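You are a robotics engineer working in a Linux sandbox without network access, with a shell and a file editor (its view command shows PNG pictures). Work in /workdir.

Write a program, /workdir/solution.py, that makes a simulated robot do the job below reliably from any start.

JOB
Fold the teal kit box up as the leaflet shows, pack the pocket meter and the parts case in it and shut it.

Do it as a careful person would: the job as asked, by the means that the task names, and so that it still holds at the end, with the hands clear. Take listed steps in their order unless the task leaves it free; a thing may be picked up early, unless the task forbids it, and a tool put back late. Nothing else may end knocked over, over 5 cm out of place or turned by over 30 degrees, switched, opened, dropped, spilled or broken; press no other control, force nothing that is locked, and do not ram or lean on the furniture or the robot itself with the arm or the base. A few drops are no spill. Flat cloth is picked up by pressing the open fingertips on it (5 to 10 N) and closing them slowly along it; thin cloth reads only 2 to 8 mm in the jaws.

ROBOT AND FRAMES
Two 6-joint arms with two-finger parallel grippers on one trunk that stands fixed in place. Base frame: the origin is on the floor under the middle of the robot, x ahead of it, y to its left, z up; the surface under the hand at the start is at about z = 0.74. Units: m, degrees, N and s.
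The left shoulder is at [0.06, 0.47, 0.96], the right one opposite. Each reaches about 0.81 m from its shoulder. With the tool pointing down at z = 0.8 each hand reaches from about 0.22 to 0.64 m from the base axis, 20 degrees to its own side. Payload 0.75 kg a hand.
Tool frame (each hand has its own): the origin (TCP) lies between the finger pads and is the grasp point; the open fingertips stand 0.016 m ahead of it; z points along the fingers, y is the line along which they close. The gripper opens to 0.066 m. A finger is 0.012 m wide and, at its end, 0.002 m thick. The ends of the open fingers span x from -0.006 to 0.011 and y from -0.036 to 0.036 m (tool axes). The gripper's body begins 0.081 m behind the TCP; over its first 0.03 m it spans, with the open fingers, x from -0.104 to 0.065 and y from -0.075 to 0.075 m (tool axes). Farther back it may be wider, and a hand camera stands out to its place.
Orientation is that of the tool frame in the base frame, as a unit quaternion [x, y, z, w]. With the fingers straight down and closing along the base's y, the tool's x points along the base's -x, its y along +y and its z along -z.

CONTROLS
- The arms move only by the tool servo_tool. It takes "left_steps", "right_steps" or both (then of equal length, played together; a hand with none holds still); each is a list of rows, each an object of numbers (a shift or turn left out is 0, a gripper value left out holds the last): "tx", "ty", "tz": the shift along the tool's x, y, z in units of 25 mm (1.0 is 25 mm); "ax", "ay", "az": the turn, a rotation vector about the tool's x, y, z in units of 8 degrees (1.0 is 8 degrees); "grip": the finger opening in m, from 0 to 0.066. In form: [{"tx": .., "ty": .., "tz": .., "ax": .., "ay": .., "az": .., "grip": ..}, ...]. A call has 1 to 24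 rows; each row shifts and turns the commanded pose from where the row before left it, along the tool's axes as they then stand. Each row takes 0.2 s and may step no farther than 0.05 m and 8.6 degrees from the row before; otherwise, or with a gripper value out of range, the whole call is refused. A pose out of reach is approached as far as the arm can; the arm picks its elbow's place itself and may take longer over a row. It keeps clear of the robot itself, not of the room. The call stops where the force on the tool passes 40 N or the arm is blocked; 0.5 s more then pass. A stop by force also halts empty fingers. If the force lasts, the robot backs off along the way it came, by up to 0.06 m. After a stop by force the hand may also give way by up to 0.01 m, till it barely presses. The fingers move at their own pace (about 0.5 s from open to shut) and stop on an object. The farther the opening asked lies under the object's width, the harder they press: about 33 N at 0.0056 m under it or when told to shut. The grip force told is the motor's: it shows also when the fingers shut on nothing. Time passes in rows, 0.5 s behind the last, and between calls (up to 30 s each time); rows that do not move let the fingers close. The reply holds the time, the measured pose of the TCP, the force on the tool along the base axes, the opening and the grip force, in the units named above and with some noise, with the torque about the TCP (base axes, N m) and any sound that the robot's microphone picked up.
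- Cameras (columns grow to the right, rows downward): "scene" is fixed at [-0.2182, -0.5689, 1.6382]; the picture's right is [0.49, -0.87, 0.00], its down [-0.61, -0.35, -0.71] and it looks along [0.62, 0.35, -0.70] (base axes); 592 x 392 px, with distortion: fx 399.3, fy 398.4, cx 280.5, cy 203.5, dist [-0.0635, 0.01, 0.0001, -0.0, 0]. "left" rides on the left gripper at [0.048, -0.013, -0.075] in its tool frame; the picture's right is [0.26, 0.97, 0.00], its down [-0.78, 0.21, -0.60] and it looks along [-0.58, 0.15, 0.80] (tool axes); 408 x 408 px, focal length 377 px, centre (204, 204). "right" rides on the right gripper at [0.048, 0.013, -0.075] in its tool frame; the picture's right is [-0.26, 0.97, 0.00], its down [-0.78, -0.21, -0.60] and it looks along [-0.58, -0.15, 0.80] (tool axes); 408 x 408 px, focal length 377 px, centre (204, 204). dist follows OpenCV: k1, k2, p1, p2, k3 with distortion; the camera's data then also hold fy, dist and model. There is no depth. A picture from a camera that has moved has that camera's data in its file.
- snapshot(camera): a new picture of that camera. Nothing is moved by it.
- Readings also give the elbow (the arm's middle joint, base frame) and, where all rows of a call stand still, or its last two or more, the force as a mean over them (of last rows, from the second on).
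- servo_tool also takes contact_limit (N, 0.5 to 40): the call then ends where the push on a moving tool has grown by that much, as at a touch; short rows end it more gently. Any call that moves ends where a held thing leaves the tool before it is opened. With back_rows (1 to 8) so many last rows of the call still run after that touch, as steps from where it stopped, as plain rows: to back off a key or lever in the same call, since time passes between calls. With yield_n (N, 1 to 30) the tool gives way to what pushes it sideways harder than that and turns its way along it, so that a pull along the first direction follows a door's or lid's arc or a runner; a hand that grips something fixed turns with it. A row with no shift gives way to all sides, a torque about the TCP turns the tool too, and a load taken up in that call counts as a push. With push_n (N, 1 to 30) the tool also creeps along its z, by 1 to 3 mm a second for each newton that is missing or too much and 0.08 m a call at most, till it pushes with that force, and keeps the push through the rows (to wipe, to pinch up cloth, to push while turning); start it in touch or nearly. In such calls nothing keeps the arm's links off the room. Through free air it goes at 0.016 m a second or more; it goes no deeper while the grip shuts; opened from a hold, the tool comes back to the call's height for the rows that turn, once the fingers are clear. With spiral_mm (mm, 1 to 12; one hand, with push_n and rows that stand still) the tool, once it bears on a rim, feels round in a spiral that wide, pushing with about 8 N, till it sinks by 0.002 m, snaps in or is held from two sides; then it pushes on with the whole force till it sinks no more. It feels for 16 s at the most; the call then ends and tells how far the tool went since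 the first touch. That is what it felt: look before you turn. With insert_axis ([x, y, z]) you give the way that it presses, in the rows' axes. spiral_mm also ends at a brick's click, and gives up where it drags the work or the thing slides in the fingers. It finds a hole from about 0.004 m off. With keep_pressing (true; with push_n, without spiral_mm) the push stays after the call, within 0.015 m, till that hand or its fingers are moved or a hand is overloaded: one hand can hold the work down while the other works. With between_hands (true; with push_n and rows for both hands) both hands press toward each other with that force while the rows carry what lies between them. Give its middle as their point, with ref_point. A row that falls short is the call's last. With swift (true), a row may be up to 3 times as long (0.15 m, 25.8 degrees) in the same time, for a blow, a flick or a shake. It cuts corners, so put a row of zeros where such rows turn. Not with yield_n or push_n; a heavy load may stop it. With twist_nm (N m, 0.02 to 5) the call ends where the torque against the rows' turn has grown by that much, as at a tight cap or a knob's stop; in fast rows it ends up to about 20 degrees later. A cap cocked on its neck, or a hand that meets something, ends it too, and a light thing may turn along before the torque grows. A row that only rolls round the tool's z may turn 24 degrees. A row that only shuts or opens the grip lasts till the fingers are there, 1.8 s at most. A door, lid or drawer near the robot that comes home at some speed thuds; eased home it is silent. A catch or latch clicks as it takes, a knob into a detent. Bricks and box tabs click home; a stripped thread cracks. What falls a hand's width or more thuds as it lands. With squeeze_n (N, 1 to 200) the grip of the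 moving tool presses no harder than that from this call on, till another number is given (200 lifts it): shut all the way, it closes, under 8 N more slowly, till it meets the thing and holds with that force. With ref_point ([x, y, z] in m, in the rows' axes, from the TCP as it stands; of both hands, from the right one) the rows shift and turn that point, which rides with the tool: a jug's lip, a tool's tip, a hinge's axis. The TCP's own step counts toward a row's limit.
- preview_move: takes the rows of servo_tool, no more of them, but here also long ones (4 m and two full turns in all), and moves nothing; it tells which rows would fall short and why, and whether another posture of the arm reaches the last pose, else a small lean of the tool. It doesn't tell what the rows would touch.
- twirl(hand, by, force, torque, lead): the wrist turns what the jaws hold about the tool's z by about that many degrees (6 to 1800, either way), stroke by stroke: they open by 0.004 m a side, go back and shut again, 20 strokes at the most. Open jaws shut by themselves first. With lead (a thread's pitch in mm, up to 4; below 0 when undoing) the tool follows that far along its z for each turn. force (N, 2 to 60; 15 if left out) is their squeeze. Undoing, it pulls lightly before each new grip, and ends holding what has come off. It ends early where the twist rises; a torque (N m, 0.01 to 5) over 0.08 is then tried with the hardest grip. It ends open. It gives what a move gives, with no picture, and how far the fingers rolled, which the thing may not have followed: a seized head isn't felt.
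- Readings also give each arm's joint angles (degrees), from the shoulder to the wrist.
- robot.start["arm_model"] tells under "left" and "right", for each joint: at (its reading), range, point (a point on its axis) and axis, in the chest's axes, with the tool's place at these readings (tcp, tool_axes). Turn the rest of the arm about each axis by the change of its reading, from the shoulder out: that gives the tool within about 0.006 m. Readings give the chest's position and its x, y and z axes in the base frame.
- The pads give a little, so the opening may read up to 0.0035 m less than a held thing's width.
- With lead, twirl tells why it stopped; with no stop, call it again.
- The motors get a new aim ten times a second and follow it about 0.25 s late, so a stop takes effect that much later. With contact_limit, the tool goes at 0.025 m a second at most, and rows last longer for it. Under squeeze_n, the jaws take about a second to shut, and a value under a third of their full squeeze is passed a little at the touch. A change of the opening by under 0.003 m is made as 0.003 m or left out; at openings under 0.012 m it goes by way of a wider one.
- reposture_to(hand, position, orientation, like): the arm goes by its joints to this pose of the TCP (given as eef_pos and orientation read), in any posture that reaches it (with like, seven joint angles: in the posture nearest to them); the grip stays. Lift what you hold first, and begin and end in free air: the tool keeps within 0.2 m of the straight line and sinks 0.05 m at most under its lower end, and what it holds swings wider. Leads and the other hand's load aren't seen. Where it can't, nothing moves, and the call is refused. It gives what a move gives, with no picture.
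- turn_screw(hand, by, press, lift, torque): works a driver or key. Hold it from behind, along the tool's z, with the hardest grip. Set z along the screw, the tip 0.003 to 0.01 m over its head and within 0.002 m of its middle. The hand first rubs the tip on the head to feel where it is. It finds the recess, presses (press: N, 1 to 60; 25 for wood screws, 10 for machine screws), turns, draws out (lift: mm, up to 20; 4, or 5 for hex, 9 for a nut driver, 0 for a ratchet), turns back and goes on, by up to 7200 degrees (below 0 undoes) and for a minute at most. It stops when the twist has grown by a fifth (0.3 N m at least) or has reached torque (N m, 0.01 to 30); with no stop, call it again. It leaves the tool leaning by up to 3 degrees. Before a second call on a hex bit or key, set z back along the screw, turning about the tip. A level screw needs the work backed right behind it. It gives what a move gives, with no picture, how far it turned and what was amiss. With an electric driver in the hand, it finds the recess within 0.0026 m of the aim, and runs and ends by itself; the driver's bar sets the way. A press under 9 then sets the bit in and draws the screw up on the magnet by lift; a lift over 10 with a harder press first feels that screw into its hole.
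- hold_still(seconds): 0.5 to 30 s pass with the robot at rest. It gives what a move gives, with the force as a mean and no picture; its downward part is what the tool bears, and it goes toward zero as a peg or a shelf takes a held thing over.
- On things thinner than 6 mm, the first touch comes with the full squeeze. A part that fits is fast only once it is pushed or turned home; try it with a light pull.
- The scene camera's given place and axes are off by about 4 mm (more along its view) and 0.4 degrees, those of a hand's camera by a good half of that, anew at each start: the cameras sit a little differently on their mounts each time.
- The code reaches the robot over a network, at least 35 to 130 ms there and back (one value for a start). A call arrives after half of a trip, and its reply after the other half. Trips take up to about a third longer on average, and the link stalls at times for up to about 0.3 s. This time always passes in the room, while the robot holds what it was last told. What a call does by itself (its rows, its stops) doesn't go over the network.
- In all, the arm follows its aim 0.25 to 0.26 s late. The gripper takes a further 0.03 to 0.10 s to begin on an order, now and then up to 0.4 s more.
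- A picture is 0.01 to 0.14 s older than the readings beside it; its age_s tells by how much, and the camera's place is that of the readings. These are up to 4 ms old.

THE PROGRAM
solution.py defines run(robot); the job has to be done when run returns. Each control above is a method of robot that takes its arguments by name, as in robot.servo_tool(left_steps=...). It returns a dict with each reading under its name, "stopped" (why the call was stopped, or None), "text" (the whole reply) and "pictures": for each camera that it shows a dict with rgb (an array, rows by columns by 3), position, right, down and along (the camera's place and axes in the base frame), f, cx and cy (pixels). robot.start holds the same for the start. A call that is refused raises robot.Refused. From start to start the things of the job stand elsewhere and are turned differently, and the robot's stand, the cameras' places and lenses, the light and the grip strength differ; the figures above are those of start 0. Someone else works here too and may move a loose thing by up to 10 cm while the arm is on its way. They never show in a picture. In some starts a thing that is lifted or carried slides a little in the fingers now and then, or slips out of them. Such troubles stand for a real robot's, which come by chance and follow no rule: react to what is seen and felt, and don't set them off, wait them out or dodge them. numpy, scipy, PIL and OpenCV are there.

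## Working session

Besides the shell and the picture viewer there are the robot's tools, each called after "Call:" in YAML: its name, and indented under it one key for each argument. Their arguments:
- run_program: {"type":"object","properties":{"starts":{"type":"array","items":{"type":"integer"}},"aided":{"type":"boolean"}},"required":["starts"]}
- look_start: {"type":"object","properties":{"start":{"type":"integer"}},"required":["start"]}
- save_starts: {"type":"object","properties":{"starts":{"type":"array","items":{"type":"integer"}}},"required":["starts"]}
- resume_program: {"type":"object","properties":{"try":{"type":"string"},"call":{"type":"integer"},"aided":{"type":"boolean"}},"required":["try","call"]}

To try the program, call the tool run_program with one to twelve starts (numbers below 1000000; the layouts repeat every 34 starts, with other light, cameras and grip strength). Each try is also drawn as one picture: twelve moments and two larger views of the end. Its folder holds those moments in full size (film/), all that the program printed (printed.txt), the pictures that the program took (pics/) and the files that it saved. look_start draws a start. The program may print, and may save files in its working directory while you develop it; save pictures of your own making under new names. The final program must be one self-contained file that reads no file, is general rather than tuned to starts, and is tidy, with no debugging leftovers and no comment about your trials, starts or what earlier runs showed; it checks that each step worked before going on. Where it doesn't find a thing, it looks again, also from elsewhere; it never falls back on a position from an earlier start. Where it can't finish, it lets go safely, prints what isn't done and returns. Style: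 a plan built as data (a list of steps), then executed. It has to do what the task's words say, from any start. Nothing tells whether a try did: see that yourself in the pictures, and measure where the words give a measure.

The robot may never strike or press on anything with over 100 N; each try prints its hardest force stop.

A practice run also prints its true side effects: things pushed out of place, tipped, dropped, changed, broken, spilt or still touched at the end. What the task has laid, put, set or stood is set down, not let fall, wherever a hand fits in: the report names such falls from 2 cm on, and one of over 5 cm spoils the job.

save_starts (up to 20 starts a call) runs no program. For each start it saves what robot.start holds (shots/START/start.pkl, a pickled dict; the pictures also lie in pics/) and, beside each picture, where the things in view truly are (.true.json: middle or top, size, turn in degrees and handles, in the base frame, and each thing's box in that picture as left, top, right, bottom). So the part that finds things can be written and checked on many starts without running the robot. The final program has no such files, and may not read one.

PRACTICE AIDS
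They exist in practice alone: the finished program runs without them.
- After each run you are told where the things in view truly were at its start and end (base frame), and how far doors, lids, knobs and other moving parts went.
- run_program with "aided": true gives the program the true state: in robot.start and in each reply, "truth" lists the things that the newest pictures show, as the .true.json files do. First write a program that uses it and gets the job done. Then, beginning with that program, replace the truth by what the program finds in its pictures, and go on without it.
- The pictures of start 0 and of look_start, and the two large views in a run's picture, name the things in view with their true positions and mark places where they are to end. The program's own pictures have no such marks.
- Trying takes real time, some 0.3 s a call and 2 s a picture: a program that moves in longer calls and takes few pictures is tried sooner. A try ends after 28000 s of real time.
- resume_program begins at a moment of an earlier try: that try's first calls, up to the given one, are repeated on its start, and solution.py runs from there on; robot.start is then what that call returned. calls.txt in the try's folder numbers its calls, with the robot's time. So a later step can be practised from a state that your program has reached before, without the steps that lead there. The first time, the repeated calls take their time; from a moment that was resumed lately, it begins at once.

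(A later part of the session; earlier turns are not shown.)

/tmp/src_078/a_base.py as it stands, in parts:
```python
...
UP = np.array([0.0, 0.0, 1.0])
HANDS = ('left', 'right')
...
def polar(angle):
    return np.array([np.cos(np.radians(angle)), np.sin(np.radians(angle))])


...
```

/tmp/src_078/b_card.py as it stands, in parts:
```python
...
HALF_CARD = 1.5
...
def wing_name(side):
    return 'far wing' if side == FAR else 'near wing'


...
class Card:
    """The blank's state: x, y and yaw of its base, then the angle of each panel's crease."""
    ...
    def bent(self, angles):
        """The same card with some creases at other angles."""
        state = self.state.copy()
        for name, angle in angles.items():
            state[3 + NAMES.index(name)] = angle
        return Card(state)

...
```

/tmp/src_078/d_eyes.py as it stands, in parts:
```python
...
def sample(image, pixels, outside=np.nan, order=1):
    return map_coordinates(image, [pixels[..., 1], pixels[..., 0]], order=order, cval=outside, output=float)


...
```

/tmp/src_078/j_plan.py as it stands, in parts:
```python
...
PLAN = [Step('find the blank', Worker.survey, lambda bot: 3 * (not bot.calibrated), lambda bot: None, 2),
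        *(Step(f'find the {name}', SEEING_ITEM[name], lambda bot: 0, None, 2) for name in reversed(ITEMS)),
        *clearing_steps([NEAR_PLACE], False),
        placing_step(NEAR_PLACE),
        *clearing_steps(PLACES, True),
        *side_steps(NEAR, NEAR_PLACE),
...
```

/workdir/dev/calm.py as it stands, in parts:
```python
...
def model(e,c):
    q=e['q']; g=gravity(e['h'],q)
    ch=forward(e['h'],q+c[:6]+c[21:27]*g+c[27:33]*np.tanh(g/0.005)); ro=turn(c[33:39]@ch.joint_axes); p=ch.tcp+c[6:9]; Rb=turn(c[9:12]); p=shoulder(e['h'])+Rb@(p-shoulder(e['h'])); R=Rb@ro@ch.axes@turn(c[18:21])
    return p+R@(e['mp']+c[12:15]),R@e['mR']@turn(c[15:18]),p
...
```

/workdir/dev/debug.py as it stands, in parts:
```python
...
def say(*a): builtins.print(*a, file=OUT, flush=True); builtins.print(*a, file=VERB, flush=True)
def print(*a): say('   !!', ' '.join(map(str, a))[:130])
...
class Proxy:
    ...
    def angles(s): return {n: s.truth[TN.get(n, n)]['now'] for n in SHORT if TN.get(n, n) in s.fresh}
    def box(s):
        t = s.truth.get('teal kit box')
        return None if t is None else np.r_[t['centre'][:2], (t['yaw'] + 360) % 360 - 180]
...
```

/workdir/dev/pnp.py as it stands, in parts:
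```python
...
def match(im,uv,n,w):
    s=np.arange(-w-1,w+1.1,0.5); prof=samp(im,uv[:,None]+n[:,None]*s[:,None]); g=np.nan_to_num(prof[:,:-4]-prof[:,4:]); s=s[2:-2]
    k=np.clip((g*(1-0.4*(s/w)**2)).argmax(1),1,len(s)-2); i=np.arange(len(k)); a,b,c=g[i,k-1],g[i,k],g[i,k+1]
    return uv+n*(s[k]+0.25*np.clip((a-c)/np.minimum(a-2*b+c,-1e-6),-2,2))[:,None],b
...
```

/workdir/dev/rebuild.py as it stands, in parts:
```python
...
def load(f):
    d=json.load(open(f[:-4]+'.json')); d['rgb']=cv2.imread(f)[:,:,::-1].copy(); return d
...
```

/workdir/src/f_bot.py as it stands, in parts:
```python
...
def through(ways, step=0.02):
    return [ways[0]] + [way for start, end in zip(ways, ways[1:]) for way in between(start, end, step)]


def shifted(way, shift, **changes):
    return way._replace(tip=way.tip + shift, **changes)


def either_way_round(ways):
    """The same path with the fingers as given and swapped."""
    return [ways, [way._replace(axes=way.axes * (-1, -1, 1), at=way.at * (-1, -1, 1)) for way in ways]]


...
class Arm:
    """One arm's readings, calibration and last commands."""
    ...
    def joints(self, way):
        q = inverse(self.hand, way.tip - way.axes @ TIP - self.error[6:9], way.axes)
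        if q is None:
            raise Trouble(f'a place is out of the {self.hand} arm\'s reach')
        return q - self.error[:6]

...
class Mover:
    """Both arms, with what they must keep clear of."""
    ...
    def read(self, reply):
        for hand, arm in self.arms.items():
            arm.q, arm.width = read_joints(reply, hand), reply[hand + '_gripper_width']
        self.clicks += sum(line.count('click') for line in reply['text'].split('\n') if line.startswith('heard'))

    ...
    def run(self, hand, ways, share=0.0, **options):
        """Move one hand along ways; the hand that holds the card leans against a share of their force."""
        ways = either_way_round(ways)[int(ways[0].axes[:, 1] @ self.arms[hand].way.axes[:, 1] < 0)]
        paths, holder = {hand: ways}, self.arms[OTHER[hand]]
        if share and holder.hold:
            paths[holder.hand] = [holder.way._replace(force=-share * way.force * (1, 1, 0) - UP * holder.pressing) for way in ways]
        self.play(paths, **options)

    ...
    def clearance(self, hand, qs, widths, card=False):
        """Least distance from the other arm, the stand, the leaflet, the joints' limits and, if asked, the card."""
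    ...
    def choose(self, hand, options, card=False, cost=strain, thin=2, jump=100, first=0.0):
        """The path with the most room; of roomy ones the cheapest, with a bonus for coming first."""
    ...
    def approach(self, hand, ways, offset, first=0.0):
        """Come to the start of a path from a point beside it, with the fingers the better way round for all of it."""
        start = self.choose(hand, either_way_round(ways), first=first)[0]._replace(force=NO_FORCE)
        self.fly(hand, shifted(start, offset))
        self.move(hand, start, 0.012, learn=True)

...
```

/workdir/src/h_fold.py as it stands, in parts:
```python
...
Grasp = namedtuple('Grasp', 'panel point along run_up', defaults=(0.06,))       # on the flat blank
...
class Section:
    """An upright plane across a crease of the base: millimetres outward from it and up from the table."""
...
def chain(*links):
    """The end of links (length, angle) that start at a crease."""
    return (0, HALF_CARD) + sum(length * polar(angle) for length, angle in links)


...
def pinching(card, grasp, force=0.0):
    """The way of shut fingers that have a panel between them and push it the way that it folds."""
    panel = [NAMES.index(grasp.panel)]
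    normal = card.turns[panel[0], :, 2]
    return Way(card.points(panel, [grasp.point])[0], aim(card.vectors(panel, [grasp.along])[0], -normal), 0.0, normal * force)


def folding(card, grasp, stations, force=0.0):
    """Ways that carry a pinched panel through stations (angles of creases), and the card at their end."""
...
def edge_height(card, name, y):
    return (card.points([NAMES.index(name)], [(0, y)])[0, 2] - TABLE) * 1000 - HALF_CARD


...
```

View /workdir/view/a.png

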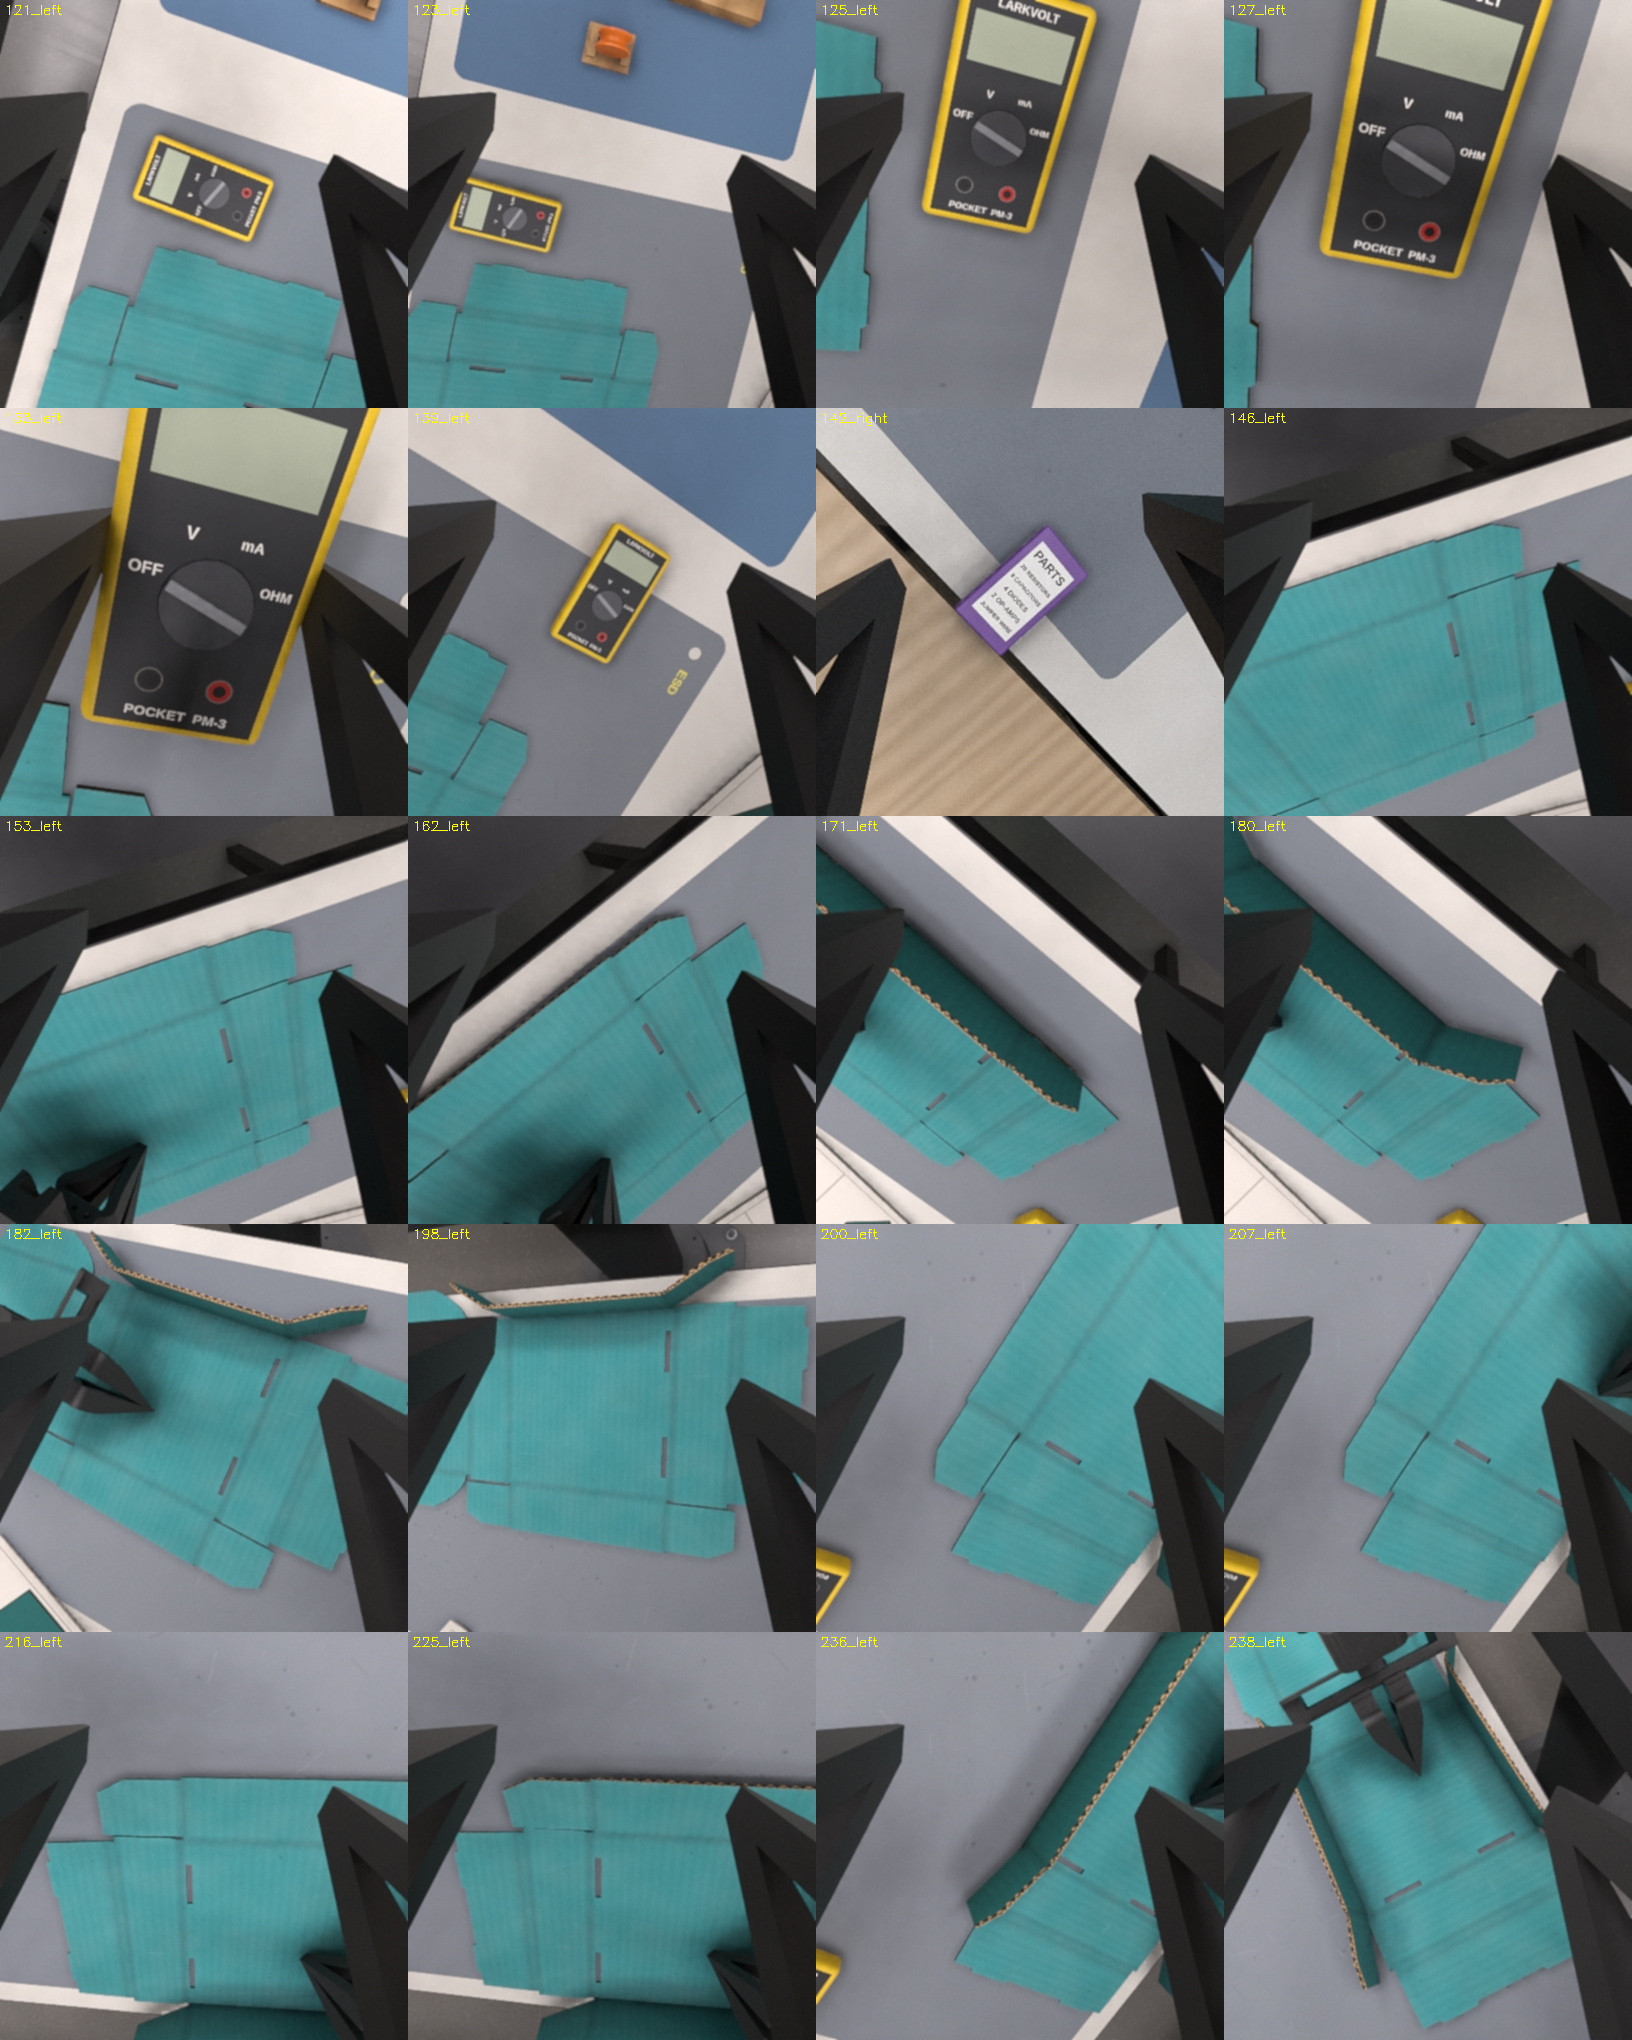

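```bash
cd /workdir; cat src/c_arm.py | sed -n 40,81p; cat > dev/an10.py <<'E'
import sys,glob,json,pickle,numpy as np,re
exec(''.join(open(f).read() for f in sorted(glob.glob('/workdir/src/[a-j]_*.py'))))
np.set_printoptions(precision=0,suppress=True,linewidth=200)
for d in sorted(glob.glob('/workdir/runs/07[69]_start*')):
    sts=[pickle.loads(s) for s in pickle.load(open(d+'/states.pkl','rb'))]
    o=d[-11:]
    for idx,side in ((23,1),(24,-1)):
        st=[s for s in sts if s['index']==idx and s['what']=='act'][0]
        bot=Mover.__new__(Mover); bot.arms={}; bot.card=Card(st['card'])
        for h in HANDS:
            a=Arm.__new__(Arm); vars(a).update(st['arms'][h]); bot.arms[h]=a
        name=wing_name(side); grasp=Grasp(name,(side*112,-261.7),polar(90+side*20),0.045)
        for top in (152,162,170):
            forth,_=folding(bot.card,grasp,[{name:top}]); ways=[pinching(bot.card,grasp)._replace(grip=.05)]+forth
            try:
                w=bot.choose('right',either_way_round(ways)); qs=np.array([bot.arms['right'].joints(x) for x in w])
                o+=' | %d q5 %.0f q6 %.0f..%.0f room %.0f'%(top,qs[:,4].min(),qs[0,5],qs[-1,5],1000*bot.clearance('right',qs,0))
            except Trouble as t: o+=' | %d X'%top
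        o+='\n           '
    print(o.rstrip())
E
python3 dev/an10.py | head -24; python3 - <<'E'
import glob,re
for f in sorted(glob.glob('/workdir/runs/0[4-7]*_start*/out.txt')):
    t=open(f).read()
    for m in re.finditer(r'\n\d+ #\d+ \d+s raise the (near|far) side\n((?:   .*\n)+)',t):
        b=m.group(2)
        if b.count('act #')>1: print(f.split('/')[-2],m.group(1),re.findall(r' %ss=(\S+)'%m.group(1)[0],b),re.findall(r' %sfe=(\S+)'%m.group(1)[0],b))
E
```

```text
def gravity(hand, q):
    """Torque of the arm's own weight about each joint, in kg m."""
    tcp, axes, joint_axes, points = forward(hand, q)
    masses = [(0.54, points[2], 2), (1.0, (points[2] + points[3]) / 2, 3),
              (1.0, 0.6 * points[3] + 0.4 * tcp - 0.006 * axes[:, 0], 6)]
    torque = np.zeros(6)
    for mass, centre, joints in masses:
        torque[:joints] += mass * (np.cross(centre - points[:joints], -UP) * joint_axes[:joints]).sum(1)
    return torque


def hull(hand, q, width):
    """Spheres (x, y, z, radius) that cover the fingers, the gripper with its cameras and the forearm."""
    tcp, axes, _, points = forward(hand, q)
    balls = []
    for s in (-1, 1):
        balls += [(0.003, s * (width / 2 + 0.001), 0.012, 0.004), (0.003, s * (width / 2 + 0.002), 0.002, 0.007)]
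        for z, half, thick in ((-0.012, 0.006, 0.005), (-0.028, 0.009, 0.007), (-0.045, 0.012, 0.009), (-0.06, 0.016, 0.011)):
            balls += [(0.004 + k * half, s * (width / 2 + thick), z, thick + 0.002) for k in (-1, 1)]
    balls += [(x, y, -0.097, 0.02) for x in (-0.016, 0.016) for y in (-0.057, -0.028, 0, 0.028, 0.057)]
    balls += [(0.048, -0.013 * SIDE[hand], -0.08, 0.018), (-0.05, 0, -0.118, 0.02)]
    balls += [(-0.083, y, -0.108, 0.028) for y in (-0.008, 0.008)] + [(0, 0, z, 0.033) for z in (-0.13, -0.165, -0.2)]
    balls = np.array(balls)
    balls[:, :3] = tcp + balls[:, :3] @ axes.T
    return np.r_[balls, [[*(points[3] + (points[2] - points[3]) * t), 0.035] for t in (0.15, 0.3, 0.5, 0.7, 1)]]


def gap(balls, others):
    return (np.linalg.norm(balls[:, None, :3] - others[None, :, :3], axis=2) - balls[:, None, 3] - others[None, :, 3]).min()


def gap_to_stand(balls):
    """Distance from the plate that the arms stand on."""
    return (np.hypot(np.maximum(balls[:, 0] - 0.18, 0), np.maximum(balls[:, 2] - 0.835, 0)) - balls[:, 3]).min()


def read_joints(reply, hand):
    axes = Rotation.from_quat(reply[hand + '_orientation']).as_matrix()
    return inverse(hand, np.array(reply[hand + '_eef_pos']), axes)


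076_start39 | 152 q5 27 q6 161..-9 room 7 | 162 q5 27 q6 161..-32 room 7 | 170 q5 27 q6 161..-49 room 7
            | 152 q5 17 q6 -94..126 room -1 | 162 q5 17 q6 -94..131 room -1 | 170 q5 17 q6 -94..136 room -1
076_start47 | 152 q5 25 q6 163..-7 room 5 | 162 q5 25 q6 163..-31 room 5 | 170 q5 25 q6 163..-47 room 5
            | 152 q5 21 q6 -95..120 room -8 | 162 q5 21 q6 -95..126 room -8 | 170 q5 21 q6 -95..130 room -8
076_start48 | 152 q5 25 q6 167..0 room 1 | 162 q5 25 q6 167..-24 room 1 | 170 q5 25 q6 167..-41 room 1
            | 152 q5 14 q6 -90..132 room -4 | 162 q5 14 q6 -90..137 room -4 | 170 q5 14 q6 -90..141 room -4
076_start49 | 152 q5 24 q6 169..5 room -1 | 162 q5 24 q6 169..-20 room -1 | 170 q5 24 q6 169..-38 room -1
            | 152 q5 12 q6 -85..136 room -6 | 162 q5 12 q6 -85..141 room -6 | 170 q5 12 q6 -85..145 room -6
076_start52 | 152 q5 21 q6 171..15 room -3 | 162 q5 21 q6 171..-12 room -3 | 170 q5 21 q6 171..-33 room -3
            | 152 q5 8 q6 -90..137 room -10 | 162 q5 8 q6 -90..142 room -10 | 170 q5 8 q6 -90..146 room -10
076_start53 | 152 q5 26 q6 161..-10 room 7 | 162 q5 26 q6 161..-33 room 7 | 170 q5 26 q6 161..-49 room 7
            | 152 q5 14 q6 -82..127 room -4 | 162 q5 14 q6 -82..132 room -4 | 170 q5 14 q6 -82..136 room -4
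076_start70 | 152 q5 28 q6 163..-10 room 5 | 162 q5 28 q6 163..-32 room 5 | 170 q5 28 q6 163..-48 room 5
            | 152 q5 17 q6 -90..129 room -1 | 162 q5 17 q6 -90..135 room -1 | 170 q5 17 q6 -90..139 room -1
076_start74 | 152 q5 29 q6 163..-10 room 5 | 162 q5 29 q6 163..-32 room 5 | 170 q5 29 q6 163..-47 room 5
            | 152 q5 19 q6 -88..127 room 1 | 162 q5 19 q6 -88..133 room 1 | 170 q5 19 q6 -88..137 room 1
076_start75 | 152 q5 27 q6 161..-9 room 7 | 162 q5 27 q6 161..-32 room 7 | 170 q5 27 q6 161..-49 room 7
            | 152 q5 15 q6 -92..130 room -3 | 162 q5 15 q6 -92..135 room -3 | 170 q5 15 q6 -92..139 room -3
076_start78 | 152 q5 23 q6 166..-3 room 2 | 162 q5 23 q6 166..-27 room 2 | 170 q5 23 q6 166..-44 room 2
            | 152 q5 17 q6 -94..124 room -4 | 162 q5 17 q6 -94..129 room -4 | 170 q5 17 q6 -94..133 room -4
076_start79 | 152 q5 25 q6 162..-9 room 6 | 162 q5 25 q6 162..-33 room 6 | 170 q5 25 q6 162..-49 room 6
            | 152 q5 21 q6 -97..118 room -7 | 162 q5 21 q6 -97..124 room -7 | 170 q5 21 q6 -97..128 room -7
076_start80 | 152 q5 28 q6 161..-12 room 7 | 162 q5 28 q6 161..-34 room 7 | 170 q5 28 q6 161..-50 room 7
            | 152 q5 18 q6 -93..126 room -0 | 162 q5 18 q6 -93..131 room -0 | 170 q5 18 q6 -93..135 room -0
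055_start0 near ['82', '90'] ['-29']
055_start9 near ['50/10', '4/10', '83', '89/91'] ['-27']
057_start5 near ['83', '91'] ['-29']
076_start78 near ['83/86', '89/91'] ['-8', '-27']
```

```bash
cd /workdir; cat runs/078_start28/printed.txt; for k in 20 21 23 24 25 26 27 28 29 30 31; do echo -n "$k:$(tail -1 runs/078_start$k/calls.txt | cut -d' ' -f1) "; done; echo; ./mont -c 12 -s 0.38 078_start28 'pics/0[7-9]?_*t.png' 'pics/[1-6]??_*t.png'
```

```text
put the parts case out of the way: the parts case is no longer where it was seen
The box is folded, packed and shut.
20:410 21:422 23:431 24:394 25:424 26:431 27:465 28:543 29:424 30:423 31:409 
83 (1085, 1860, 3)
```

View /workdir/view/a.png

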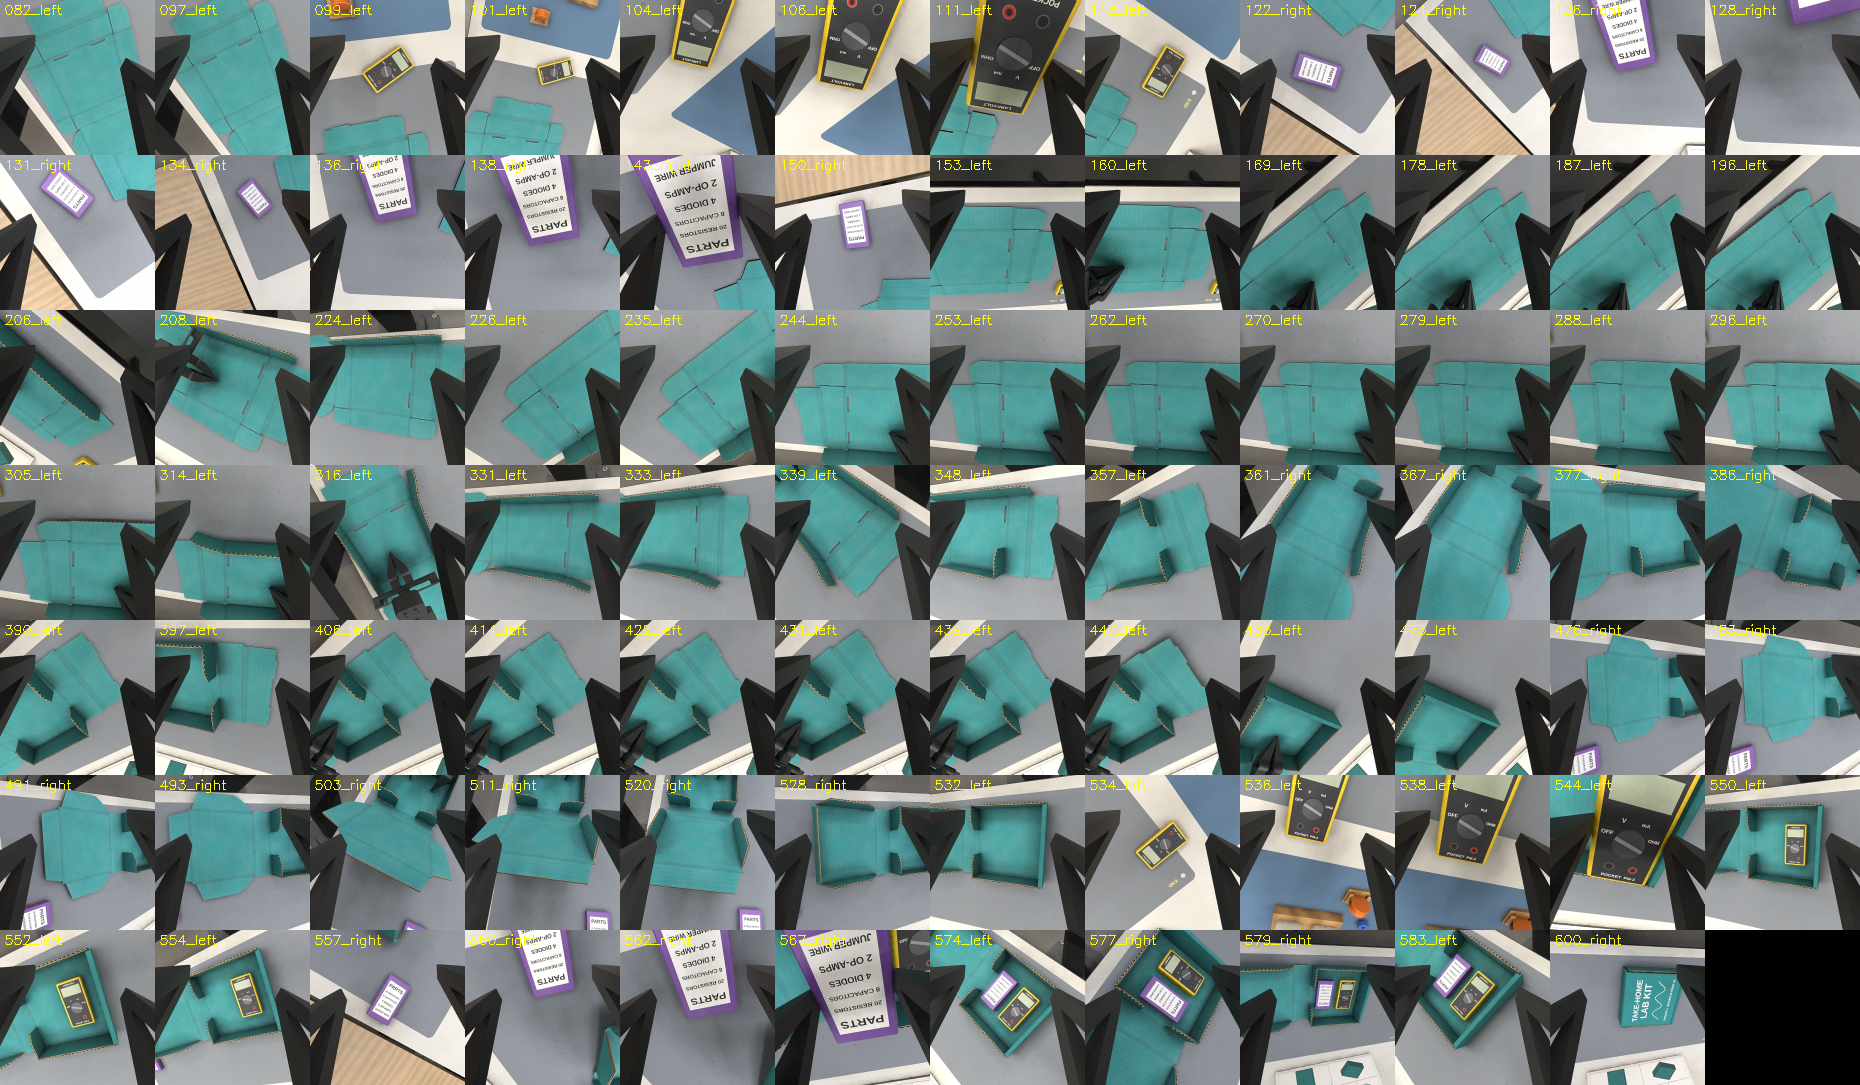

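```bash
cd /workdir; python3 - <<'E'
import glob,re
for f in sorted(glob.glob('/workdir/runs/0[67]*_start*/out.txt')):
    t=open(f).read(); o=[]
    for key in ('near side','far side','front','lid'):
        m=re.search(r'\n\d+ #\d+ \d+s prise up the %s\n((?:   .*\n)+)'%key,t)
        if not m: o.append('-'); continue
        b=m.group(1).split('act #')[1:]
        s={'near side':'ns','far side':'fs','front':'fw','lid':'bw'}[key]
        o.append('%d'%len(b)+(str([ (re.findall(r' %s=(\S+)'%s,x) or ['0'])[0] for x in b]).replace("'",'') if s in('ns','fs') else ''))
    if o!=['-']*4: print(f.split('/')[-2][2:],*o)
E
grep 'prise' runs/079_start28/verb.txt | grep ' l tip' | cut -c1-200
```

```text
0_start10 2[7, 18] 3[0, 8, 22] 1 1
0_start11 1[11/10] 4[0, 0, 0, 15] 1 -
0_start12 1[11] 2[0, 14] 1 -
0_start13 1[12] 1[16] 2 1
0_start14 1[15] 2[3, 18] 1 1
0_start5 1[9] 1[17] 1 1
0_start8 1[12] 2[4, 23] 1 -
0_start9 3[0, 6, 16] 2[5, 17] 1 1
6_start15 2[5, 16] 2[3, 19] 5 1
6_start16 1[12] 2[5, 20] 1 1
6_start17 2[8, 18] 1[9] 1 1
6_start18 1[10] 1[10] 3 1
6_start19 2[5/11, 12/20] 1[9] 1 1
6_start42 1[11] 1[17] 2 1
6_start43 1[11] 1[17] 1 1
6_start44 3[0, 9, 20] 2[0, 18] 1 2
8_start34 2[2, 12] 4[0, 0, 6, 21/19] 1 2
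8_start35 4[0, 0, 0, 9] 2[7, 21] 1 1
8_start36 1[11/9] 1[16] 1 2
8_start37 1[10] 1[16] 1 1
8_start38 1[13] 3[0, 4, 19] 1 1
8_start40 4[0, 0, 0, 11] 2[4, 20] 3 1
8_start41 1[9] 2[4, 19] 1 3
8_start45 1[11] 2[3/4, 17] 4 1
8_start46 2[8, 18] 3[0, 6, 19] 1 1
8_start50 2[8, 18] 2[6, 21] 1 1
8_start51 1[9] 2[0, 18] 1 1
8_start76 1[10] 2[6, 21] 1 1
5_start50 1[10] 2[5, 18] 1 1
5_start68 1[10] 2[5, 21] 2 1
5_start69 1[12/11] 1[17] 1 1
5_start71 1[11] 1[11] 1 1
5_start72 1[11] 2[1/3, 19] 1 2
5_start73 3[0, 5, 14] 3[0, 0, 15] 1 2
5_start77 1[10] 2[8, 21] 1 2
5_start81 6[0, 0, 0, 0, 8, 18] 3[0, 2, 19] 2 1
5_start82 1[12] 1[9] 2 2
5_start83 1[13] 1[15] 1 1
5_start86 1[11] 1[10] 2 1
5_start87 2[5/13, 10/21] 1[18] 1 1
6_start39 1[10] 1[15] 2 1
6_start47 1[10] 2[0, 19] 2 1
6_start48 1[10] 1[17] 1 1
6_start49 1[12] 2[6, 22] 1 1
6_start52 1[12] 2[8, 22] 2 1
6_start53 2[4/11, 10/20] 1[10] 2 2
6_start70 1[10] 1[14] 1 1
6_start74 1[13] 2[7, 21] 2 1
6_start75 2[7, 18] 2[6, 20] 1 1
6_start78 1[9] 2[6, 22] 1 1
6_start79 3[0, 0, 11] 2[0, 16] 4 1
6_start80 1[11] 2[2, 20] 1 1
9_start22 1[13] 1[15] 1 2
9_start25 2[7, 17] 2[0, 17] 1 2
9_start28 2[7, 18] 3[0, 0, 19] 1 2
9_start56 1[12] 2[7, 20] 1 1
9_start90 1[12] 2[2, 17] 1 2
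#126 295s prise_side/prise l tip [-115.4 50.4 4.9] err [2.3 0.4 4.0] F [-3 5 19] w50.1 q [-58 27 116 11 33 22] | [ 0.398  0.099 -1.   ] 
#127 297s prise_side/prise l tip [-108.4 49.5 5.4] err [0.3 -0.5 1.0] F [-8 -0 2] w51.9 q [-58 28 114 11 34 24] | [ 0.398  0.098 -1.   ] 
#128 301s prise_side/prise l tip [-86.7 49.1 37.5] err [11.2 -0.3 3.3] F [-2 1 -10] w50.1 q [-55 24 112 10 38 28] | [ 0.399  0.097 -2.   ] ns=6
#129 302s prise_side/prise l tip [-120.1 50.1 35.5] err [0.6 0.1 0.2] F [8 -11 -7] w50.1 q [-59 23 116 9 38 24] | [ 0.399  0.097 -2.   ] ns=6
#134 311s prise_side/prise l tip [-115.9 50.5 4.7] err [1.8 0.5 3.8] F [-2 5 23] w50.4 q [-58 28 115 11 33 24] | [ 0.399  0.097 -2.   ] ns=6
#135 313s prise_side/prise l tip [-107.8 49.5 4.7] err [0.9 -0.5 0.5] F [-5 -4 8] w51.6 q [-57 28 114 11 34 26] | [ 0.399  0.097 -2.   ] ns=6
#136 316s prise_side/prise l tip [-96.0 48.6 31.1] err [1.4 -0.9 -2.4] F [-13 4 -6] w51.6 q [-56 25 112 9 38 29] | [ 0.399  0.096 -2.   ] ns=42
#137 318s prise_side/prise l tip [-120.3 50.5 33.4] err [0.4 0.5 -1.9] F [7 -12 -7] w50.1 q [-59 23 116 9 37 25] | [ 0.399  0.096 -2.   ] ns=17
#177 449s prise_side/prise l tip [116.6 50.8 4.4] err [-1.1 0.8 3.5] F [-19 14 13] w48.9 q [-35 54 61 -9 73 59] | [0.355 0.1   0.   ] ns=87 nfe=-12
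#178 451s prise_side/prise l tip [108.0 48.8 5.2] err [-0.7 -1.2 1.2] F [23 -12 -2] w51.3 q [-35 53 63 -9 72 59] | [0.355 0.1   0.   ] ns=87 nfe=-12
#179 454s prise_side/prise l tip [83.5 42.8 32.4] err [-14.0 -6.0 -1.5] F [19 -13 -7] w49.8 q [-37 48 67 -11 74 58] | [0.355 0.101 1.   ] ns=87 nfe=-12
#180 455s prise_side/prise l tip [119.5 52.1 31.8] err [-1.2 2.1 -3.5] F [-19 12 1] w49.8 q [-34 52 60 -9 76 59] | [0.355 0.101 1.   ] ns=87 nfe=-12
#185 467s prise_side/prise l tip [117.9 50.1 4.0] err [0.2 0.1 3.1] F [-12 9 12] w49.2 q [-34 54 61 -9 72 59] | [0.354 0.1   1.   ] ns=87 nfe=-12
#186 469s prise_side/prise l tip [107.9 49.5 5.0] err [-0.8 -0.5 1.5] F [22 -10 -1] w51.3 q [-35 53 64 -9 71 58] | [0.354 0.1   1.   ] ns=87 nfe=-12
#187 472s prise_side/prise l tip [82.0 43.9 32.0] err [-15.4 -5.6 -1.8] F [18 -14 -7] w49.8 q [-37 48 68 -11 73 57] | [0.353 0.101 1.   ] fs=2 ns=87 nfe=-12
#188 474s prise_side/prise l tip [119.1 51.4 33.7] err [-1.6 1.4 -1.6] F [-19 12 2] w49.8 q [-34 51 61 -9 76 59] | [0.353 0.101 1.   ] fs=2 ns=87 nfe=-12
#193 485s prise_side/prise l tip [116.4 50.0 4.1] err [-1.3 0.0 3.2] F [-11 6 11] w49.2 q [-34 53 63 -9 72 58] | [0.353 0.101 1.   ] fs=2 ns=87 nfe=-12
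#194 487s prise_side/prise l tip [108.2 49.8 5.9] err [-0.5 -0.2 2.3] F [7 1 -2] w51.3 q [-35 52 65 -10 71 57] | [0.353 0.101 2.   ] fs=4 ns=87 nfe=-12
#195 491s prise_side/prise l tip [94.9 50.3 37.6] err [-2.8 0.5 3.0] F [26 -12 -5] w51.0 q [-35 47 69 -10 73 57] | [0.353 0.101 2.   ] fs=45 ns=87 nfe=-12
#196 492s prise_side/prise l tip [120.6 50.2 34.3] err [-0.1 0.2 -1.0] F [-19 13 3] w49.8 q [-34 51 61 -9 75 58] | [0.353 0.101 2.   ] fs=18 ns=87 nfe=-12
#287 794s prise_front/prise l tip [-0.5 171.1 4.0] err [-0.5 -0.3 3.1] F [-6 5 18] w50.1 q [-37 31 109 -16 35 -26] | [0.367 0.018 0.   ] fs=87 ffe=89 fbe=90 ns=87 nfe=91 nbe=90
#288 796s prise_front/prise l tip [-0.6 163.4 4.2] err [-0.6 1.0 0.7] F [-3 13 5] w51.6 q [-38 31 108 -16 36 -27] | [0.367 0.018 0.   ] fs=87 ffe=89 fbe=90 ns=87 nfe=91 nbe=90
#289 799s prise_front/prise l tip [-4.1 129.2 76.2] err [-3.5 -5.2 2.0] F [0 5 -7] w50.4 q [-42 24 102 -13 47 -34] | [0.367 0.018 0.   ] fw=36 wt=12 iw=11 fs=87 ffe=89 fbe=90 ns=87 nfe=91 nbe=90
#290 801s prise_front/prise l tip [0.7 175.7 76.4] err [0.7 1.2 -0.1] F [12 -10 -4] w49.8 q [-37 21 108 -14 46 -28] | [0.367 0.018 0.   ] fw=12 fs=87 ffe=89 fbe=90 ns=87 nfe=91 nbe=90
#334 904s prise_lid/prise l tip [1.4 21.8 4.9] err [0.5 -0.3 2.9] F [-1 1 8] w65.7 q [-50 45 80 -14 46 48] | [ 0.366  0.014 -1.   ] fw=89 wt=90 iw=89 fs=90 ffe=90 fbe=90 ns=90 nfe=90 nbe=90
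#335 906s prise_lid/prise l tip [1.3 21.9 4.9] err [0.3 -0.3 2.8] F [9 -5 13] w65.7 q [-50 45 80 -14 46 48] | [ 0.366  0.014 -1.   ] fw=89 wt=90 iw=89 fs=90 ffe=90 fbe=90 ns=90 nfe=90 nbe=90
#336 910s prise_lid/prise l tip [1.4 22.2 5.0] err [0.4 0.1 2.9] F [2 -1 9] w65.7 q [-50 45 80 -14 46 49] | [0.367 0.015 0.   ] fw=89 wt=90 iw=89 lid=2 fs=90 ffe=90 fbe=90 ns=90 nfe=90 nbe=90
#337 911s prise_lid/prise l tip [1.4 22.3 5.0] err [0.4 0.2 3.0] F [4 -5 10] w65.7 q [-50 45 80 -14 46 49] | [0.367 0.015 0.   ] fw=89 wt=90 iw=89 lid=2 fs=90 ffe=90 fbe=90 ns=90 nfe=90 nbe=90
#342 920s prise_lid/prise l tip [2.6 22.0 4.9] err [0.2 0.8 2.8] F [3 -4 10] w65.7 q [-50 45 80 -14 46 49] | [0.366 0.015 0.   ] fw=89 wt=90 iw=89 lid=2 fs=90 ffe=90 fbe=90 ns=90 nfe=90 nbe=90
#343 923s prise_lid/prise l tip [2.4 22.0 5.0] err [0.0 0.8 3.0] F [-11 17 12] w66.0 q [-50 45 80 -14 47 48] | [0.366 0.016 0.   ] fw=89 wt=90 iw=89 lid=2 fs=90 ffe=90 fbe=90 ns=90 nfe=90 nbe=90
#344 926s prise_lid/prise l tip [2.6 21.8 5.0] err [0.2 0.6 2.9] F [2 -0 12] w66.0 q [-50 45 80 -14 47 49] | [0.367 0.016 0.   ] fw=89 wt=90 iw=89 bw=30 lid=18 fl=2 fs=90 ffe=90 fbe=90 ns=90 nfe=90 nb
#345 928s prise_lid/prise l tip [2.7 21.9 5.0] err [0.3 0.7 3.0] F [8 -8 12] w66.0 q [-50 45 80 -14 47 49] | [0.367 0.016 0.   ] fw=89 wt=90 iw=89 bw=5 lid=2 fs=90 ffe=90 fbe=90 ns=90 nfe=90 nbe=90
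```

```bash
cd /workdir; cat > dev/an11.py <<'E'
import glob,re,sys,numpy as np
np.set_printoptions(precision=2,suppress=True,linewidth=200)
def vec(l,k): return np.array(re.search(k+r' \[([^\]]*)\]',l).group(1).split(),float)
rows={'near':[],'far':[],'front':[]}
for f in sorted(sum((glob.glob(f'/workdir/runs/{p}_start*/verb.txt') for p in sys.argv[1:]),[])):
    L=[l for l in open(f) if re.match(r'#\d+ \d+s prise_(side|front)/prise l tip',l)]
    for i in range(0,len(L)-3,4):
        a,b,c,d=L[i:i+4]; t=vec(a,'tip')
        kind='front' if 'prise_front' in a else 'far' if t[0]>0 else 'near'; key={'front':'fw','far':'fs','near':'ns'}[kind]
        out={'front':np.array([0,1,0]),'far':np.array([1,0,0]),'near':np.array([-1,0,0])}[kind]
        ang=lambda l: float((re.findall(r' %s=(\S+)'%key,l) or [0])[0]); w=lambda l: float(re.search(r' w([\d.]+)',l).group(1))
        rows[kind].append([ang(c),ang(d),ang(a),vec(a,'err')[2],vec(b,'tip')[2]-t[2],vec(b,'err')@out,w(b)-w(a),w(b),vec(b,'F')@out,vec(b,'F')[2],vec(a,'F')[2],vec(c,'err')@out,vec(c,'err')[2],w(c)])
names='top rest before floor rise xerr dw wb Fout Fz Fz0 xend zend wc'.split()
for k,r in rows.items():
    r=np.array(r); r0=r[r[:,2]<1.6]; print(k,len(r),'from flat',len(r0)); print('          ',' '.join('%6s'%n for n in names))
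    for lab,m in (('slip<2',r0[:,1]<2),('part',(r0[:,1]>=2)&(r0[:,1]<8.5)),('good',r0[:,1]>=8.5)):
        if m.any(): print('%-6s %3d'%(lab,m.sum()),' '.join('%6.2f'%v for v in r0[m].mean(0))); print('        sd',' '.join('%6.2f'%v for v in r0[m].std(0)))
    r1=r[r[:,2]>=1.6]; print('  from raised',len(r1),'good',(r1[:,1]>=8.5).sum())
E
python3 dev/an11.py 060 066 068 075 076 079
```

```text
near 88 from flat 72
              top   rest before  floor   rise   xerr     dw     wb   Fout     Fz    Fz0   xend   zend     wc
slip<2  15   0.00   0.00   0.00   3.53   0.23   0.37   1.23  51.75   9.40   3.80  22.60 -10.26   1.94  49.96
        sd   0.00   0.00   0.00   0.57   0.15   0.58   0.34   0.33   1.36   2.23   1.82   0.70   1.22   0.05
part    13  16.38   6.62   0.00   3.40   0.28   0.26   1.44  51.77   8.54   5.77  20.62  -4.33  -0.49  50.90
        sd  11.89   1.64   0.00   0.39   0.18   0.41   0.41   0.24   2.06   2.26   2.90   6.67   4.12   1.01
good    44  31.00  10.66   0.00   3.13   0.20   0.33   1.41  51.79   8.45   4.20  19.82   0.79  -1.75  51.83
        sd   6.89   1.17   0.00   1.29   0.23   0.60   0.35   0.35   1.89   2.39   4.27   3.62   2.21   0.67
  from raised 16 good 16
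far 104 from flat 71
              top   rest before  floor   rise   xerr     dw     wb   Fout     Fz    Fz0   xend   zend     wc
slip<2  14   0.00   0.00   0.00   3.41   2.19  -1.66   2.62  51.35  13.86  -1.93  13.43 -15.44  -1.44  49.84
        sd   0.00   0.00   0.00   0.29   0.85   2.04   0.54   0.66   6.93   1.44   1.35   0.84   1.34   0.16
part    33   5.06   5.06   0.00   3.39   1.62  -0.85   2.75  51.64  10.94  -2.39  12.73 -16.15  -2.69  49.90
        sd   2.00   2.00   0.00   0.48   0.79   0.62   0.50   0.28   8.40   0.98   1.64   1.36   1.15   0.16
good    24  32.04  13.67   0.00   3.12   1.49  -0.76   2.68  51.62  12.21  -2.38  12.25  -6.39   1.43  50.93
        sd  14.41   2.72   0.00   0.36   0.64   0.52   0.53   0.37   8.58   0.95   1.69   6.02   2.62   0.65
  from raised 33 good 33
front 82 from flat 74
              top   rest before  floor   rise   xerr     dw     wb   Fout     Fz    Fz0   xend   zend     wc
slip<2  17   0.00   0.00   0.00   3.48   0.29   0.23   1.17  51.58   9.12   2.82  19.76  -7.02   1.99  49.82
        sd   0.00   0.00   0.00   0.29   0.13   0.35   0.38   0.35   2.52   1.72   2.80   1.31   1.33   0.14
part    10   8.90   4.20   0.00   3.39   0.24   0.13   1.14  51.67  10.20   2.40  18.90  -6.20   1.39  50.05
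        sd  11.34   2.14   0.00   0.30   0.23   0.35   0.38   0.40   2.04   1.43   2.02   2.57   1.41   0.44
good    47  34.15  10.40   0.00   3.40   0.32  -0.04   1.07  51.56   8.60   3.09  19.51  -2.94   1.60  50.40
        sd   1.20   0.64   0.00   0.36   0.21   0.44   0.39   0.38   2.20   1.93   2.21   1.02   1.00   0.18
  from raised 8 good 8
```

```bash
cd /workdir; cat > dev/hook.py <<'E'
import random
SETS = [(1, 1.5, 9), (1.5, 1.5, 9), (1, 5, 9), (1.5, 5, 9), (1, 5, 2), (1, 5, 17), (2, 5, 9), (1.5, 5, 17)]
def trial(bot, kind, todo):
    hand = 'left'; gain, down, lean = todo.pop()
    section, length, push, angle, key = {'near': (Section(bot.card, (-86.5, 50), (-1, 0)), 48.9, 5.5, 40, 'near side'), 'far': (Section(bot.card, (86.5, 50), (1, 0)), 48.9, 5.5, 40, 'far side'),
        'front': (Section(bot.card, (0, 86.5), (0, 1)), 102.6, 3.5, 45, 'front wall')}[kind]
    push *= gain; p = bot.robot; before = p.angles().get(key, np.nan); box = p.box()
    def way(point, force=(0, 0)): return section.way(point, lean, 50, force)
    lever = [way(chain((length, a), (HALF_CARD, a - 90)) - (0, 3), polar(a + 90) * min(1, a / 14) * 130 / length - polar(a) * push) for a in np.linspace(0, angle, 15)]
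    bot.approach(hand, [way((length + 7, 5))] + lever, UP * 0.035)
    bot.run(hand, [way((length + 7, z), (0, -2)) for z in (2, 0, -2, -3)], 0.6)
    floor = (bot.arms[hand].tip - way((length + 7, 0)).tip)[2] * 1000
    bot.run(hand, [way((length + out, floor - 0.5), (-force, -down)) for out, force in ((7, 0), (5, 0.5), (3, 1), (1, 2), (-1, 3), (-2, 4), (-2, 5))], 0.6)
    caught = bot.arms[hand].tip - way((length, 0)).tip; w0 = bot.arms[hand].width
    n = 4 if kind == 'front' else 6
    bot.run(hand, [shifted(w, caught) for w in lever[:n]], 0.6)
    z = (bot.arms[hand].tip - way((length, 0)).tip)[2] * 1000 - floor; a = p.angles()
    h = 48.9 * np.sin(np.radians(a.get(key, np.nan))) if kind != 'front' else edge_height(bot.card.bent({k: a.get(k, np.nan) for k in ('front wall', 'wall top', 'inner wall')}), 'inner wall', 189)
    say('TRIAL', kind, gain, down, lean, '%.1f %.2f %.1f %.1f %.1f %.1f %.1f' % (before, caught[2] * 1000 - floor, z, h, w0 * 1000, bot.arms[hand].width * 1000, np.linalg.norm(p.box()[:2] - box[:2]) * 1000), a.get(key))
    bot.run(hand, through([way((length + 5, z)), way((length + 12, z + 5))], 0.03), 0.6)
def trials(kind, model):
    todo = random.sample(SETS, len(SETS))
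    return model._replace(text='trials ' + kind, miss=lambda bot: 3 * bool(todo), act=lambda bot: trial(bot, kind, todo), tries=len(SETS))
PLAN[8:] = [trials('near', PLAN[8]), PLAN[10], trials('far', PLAN[11]), PLAN[13], trials('front', PLAN[18])]
E
./mk
```

```text
1930 solution.py
```

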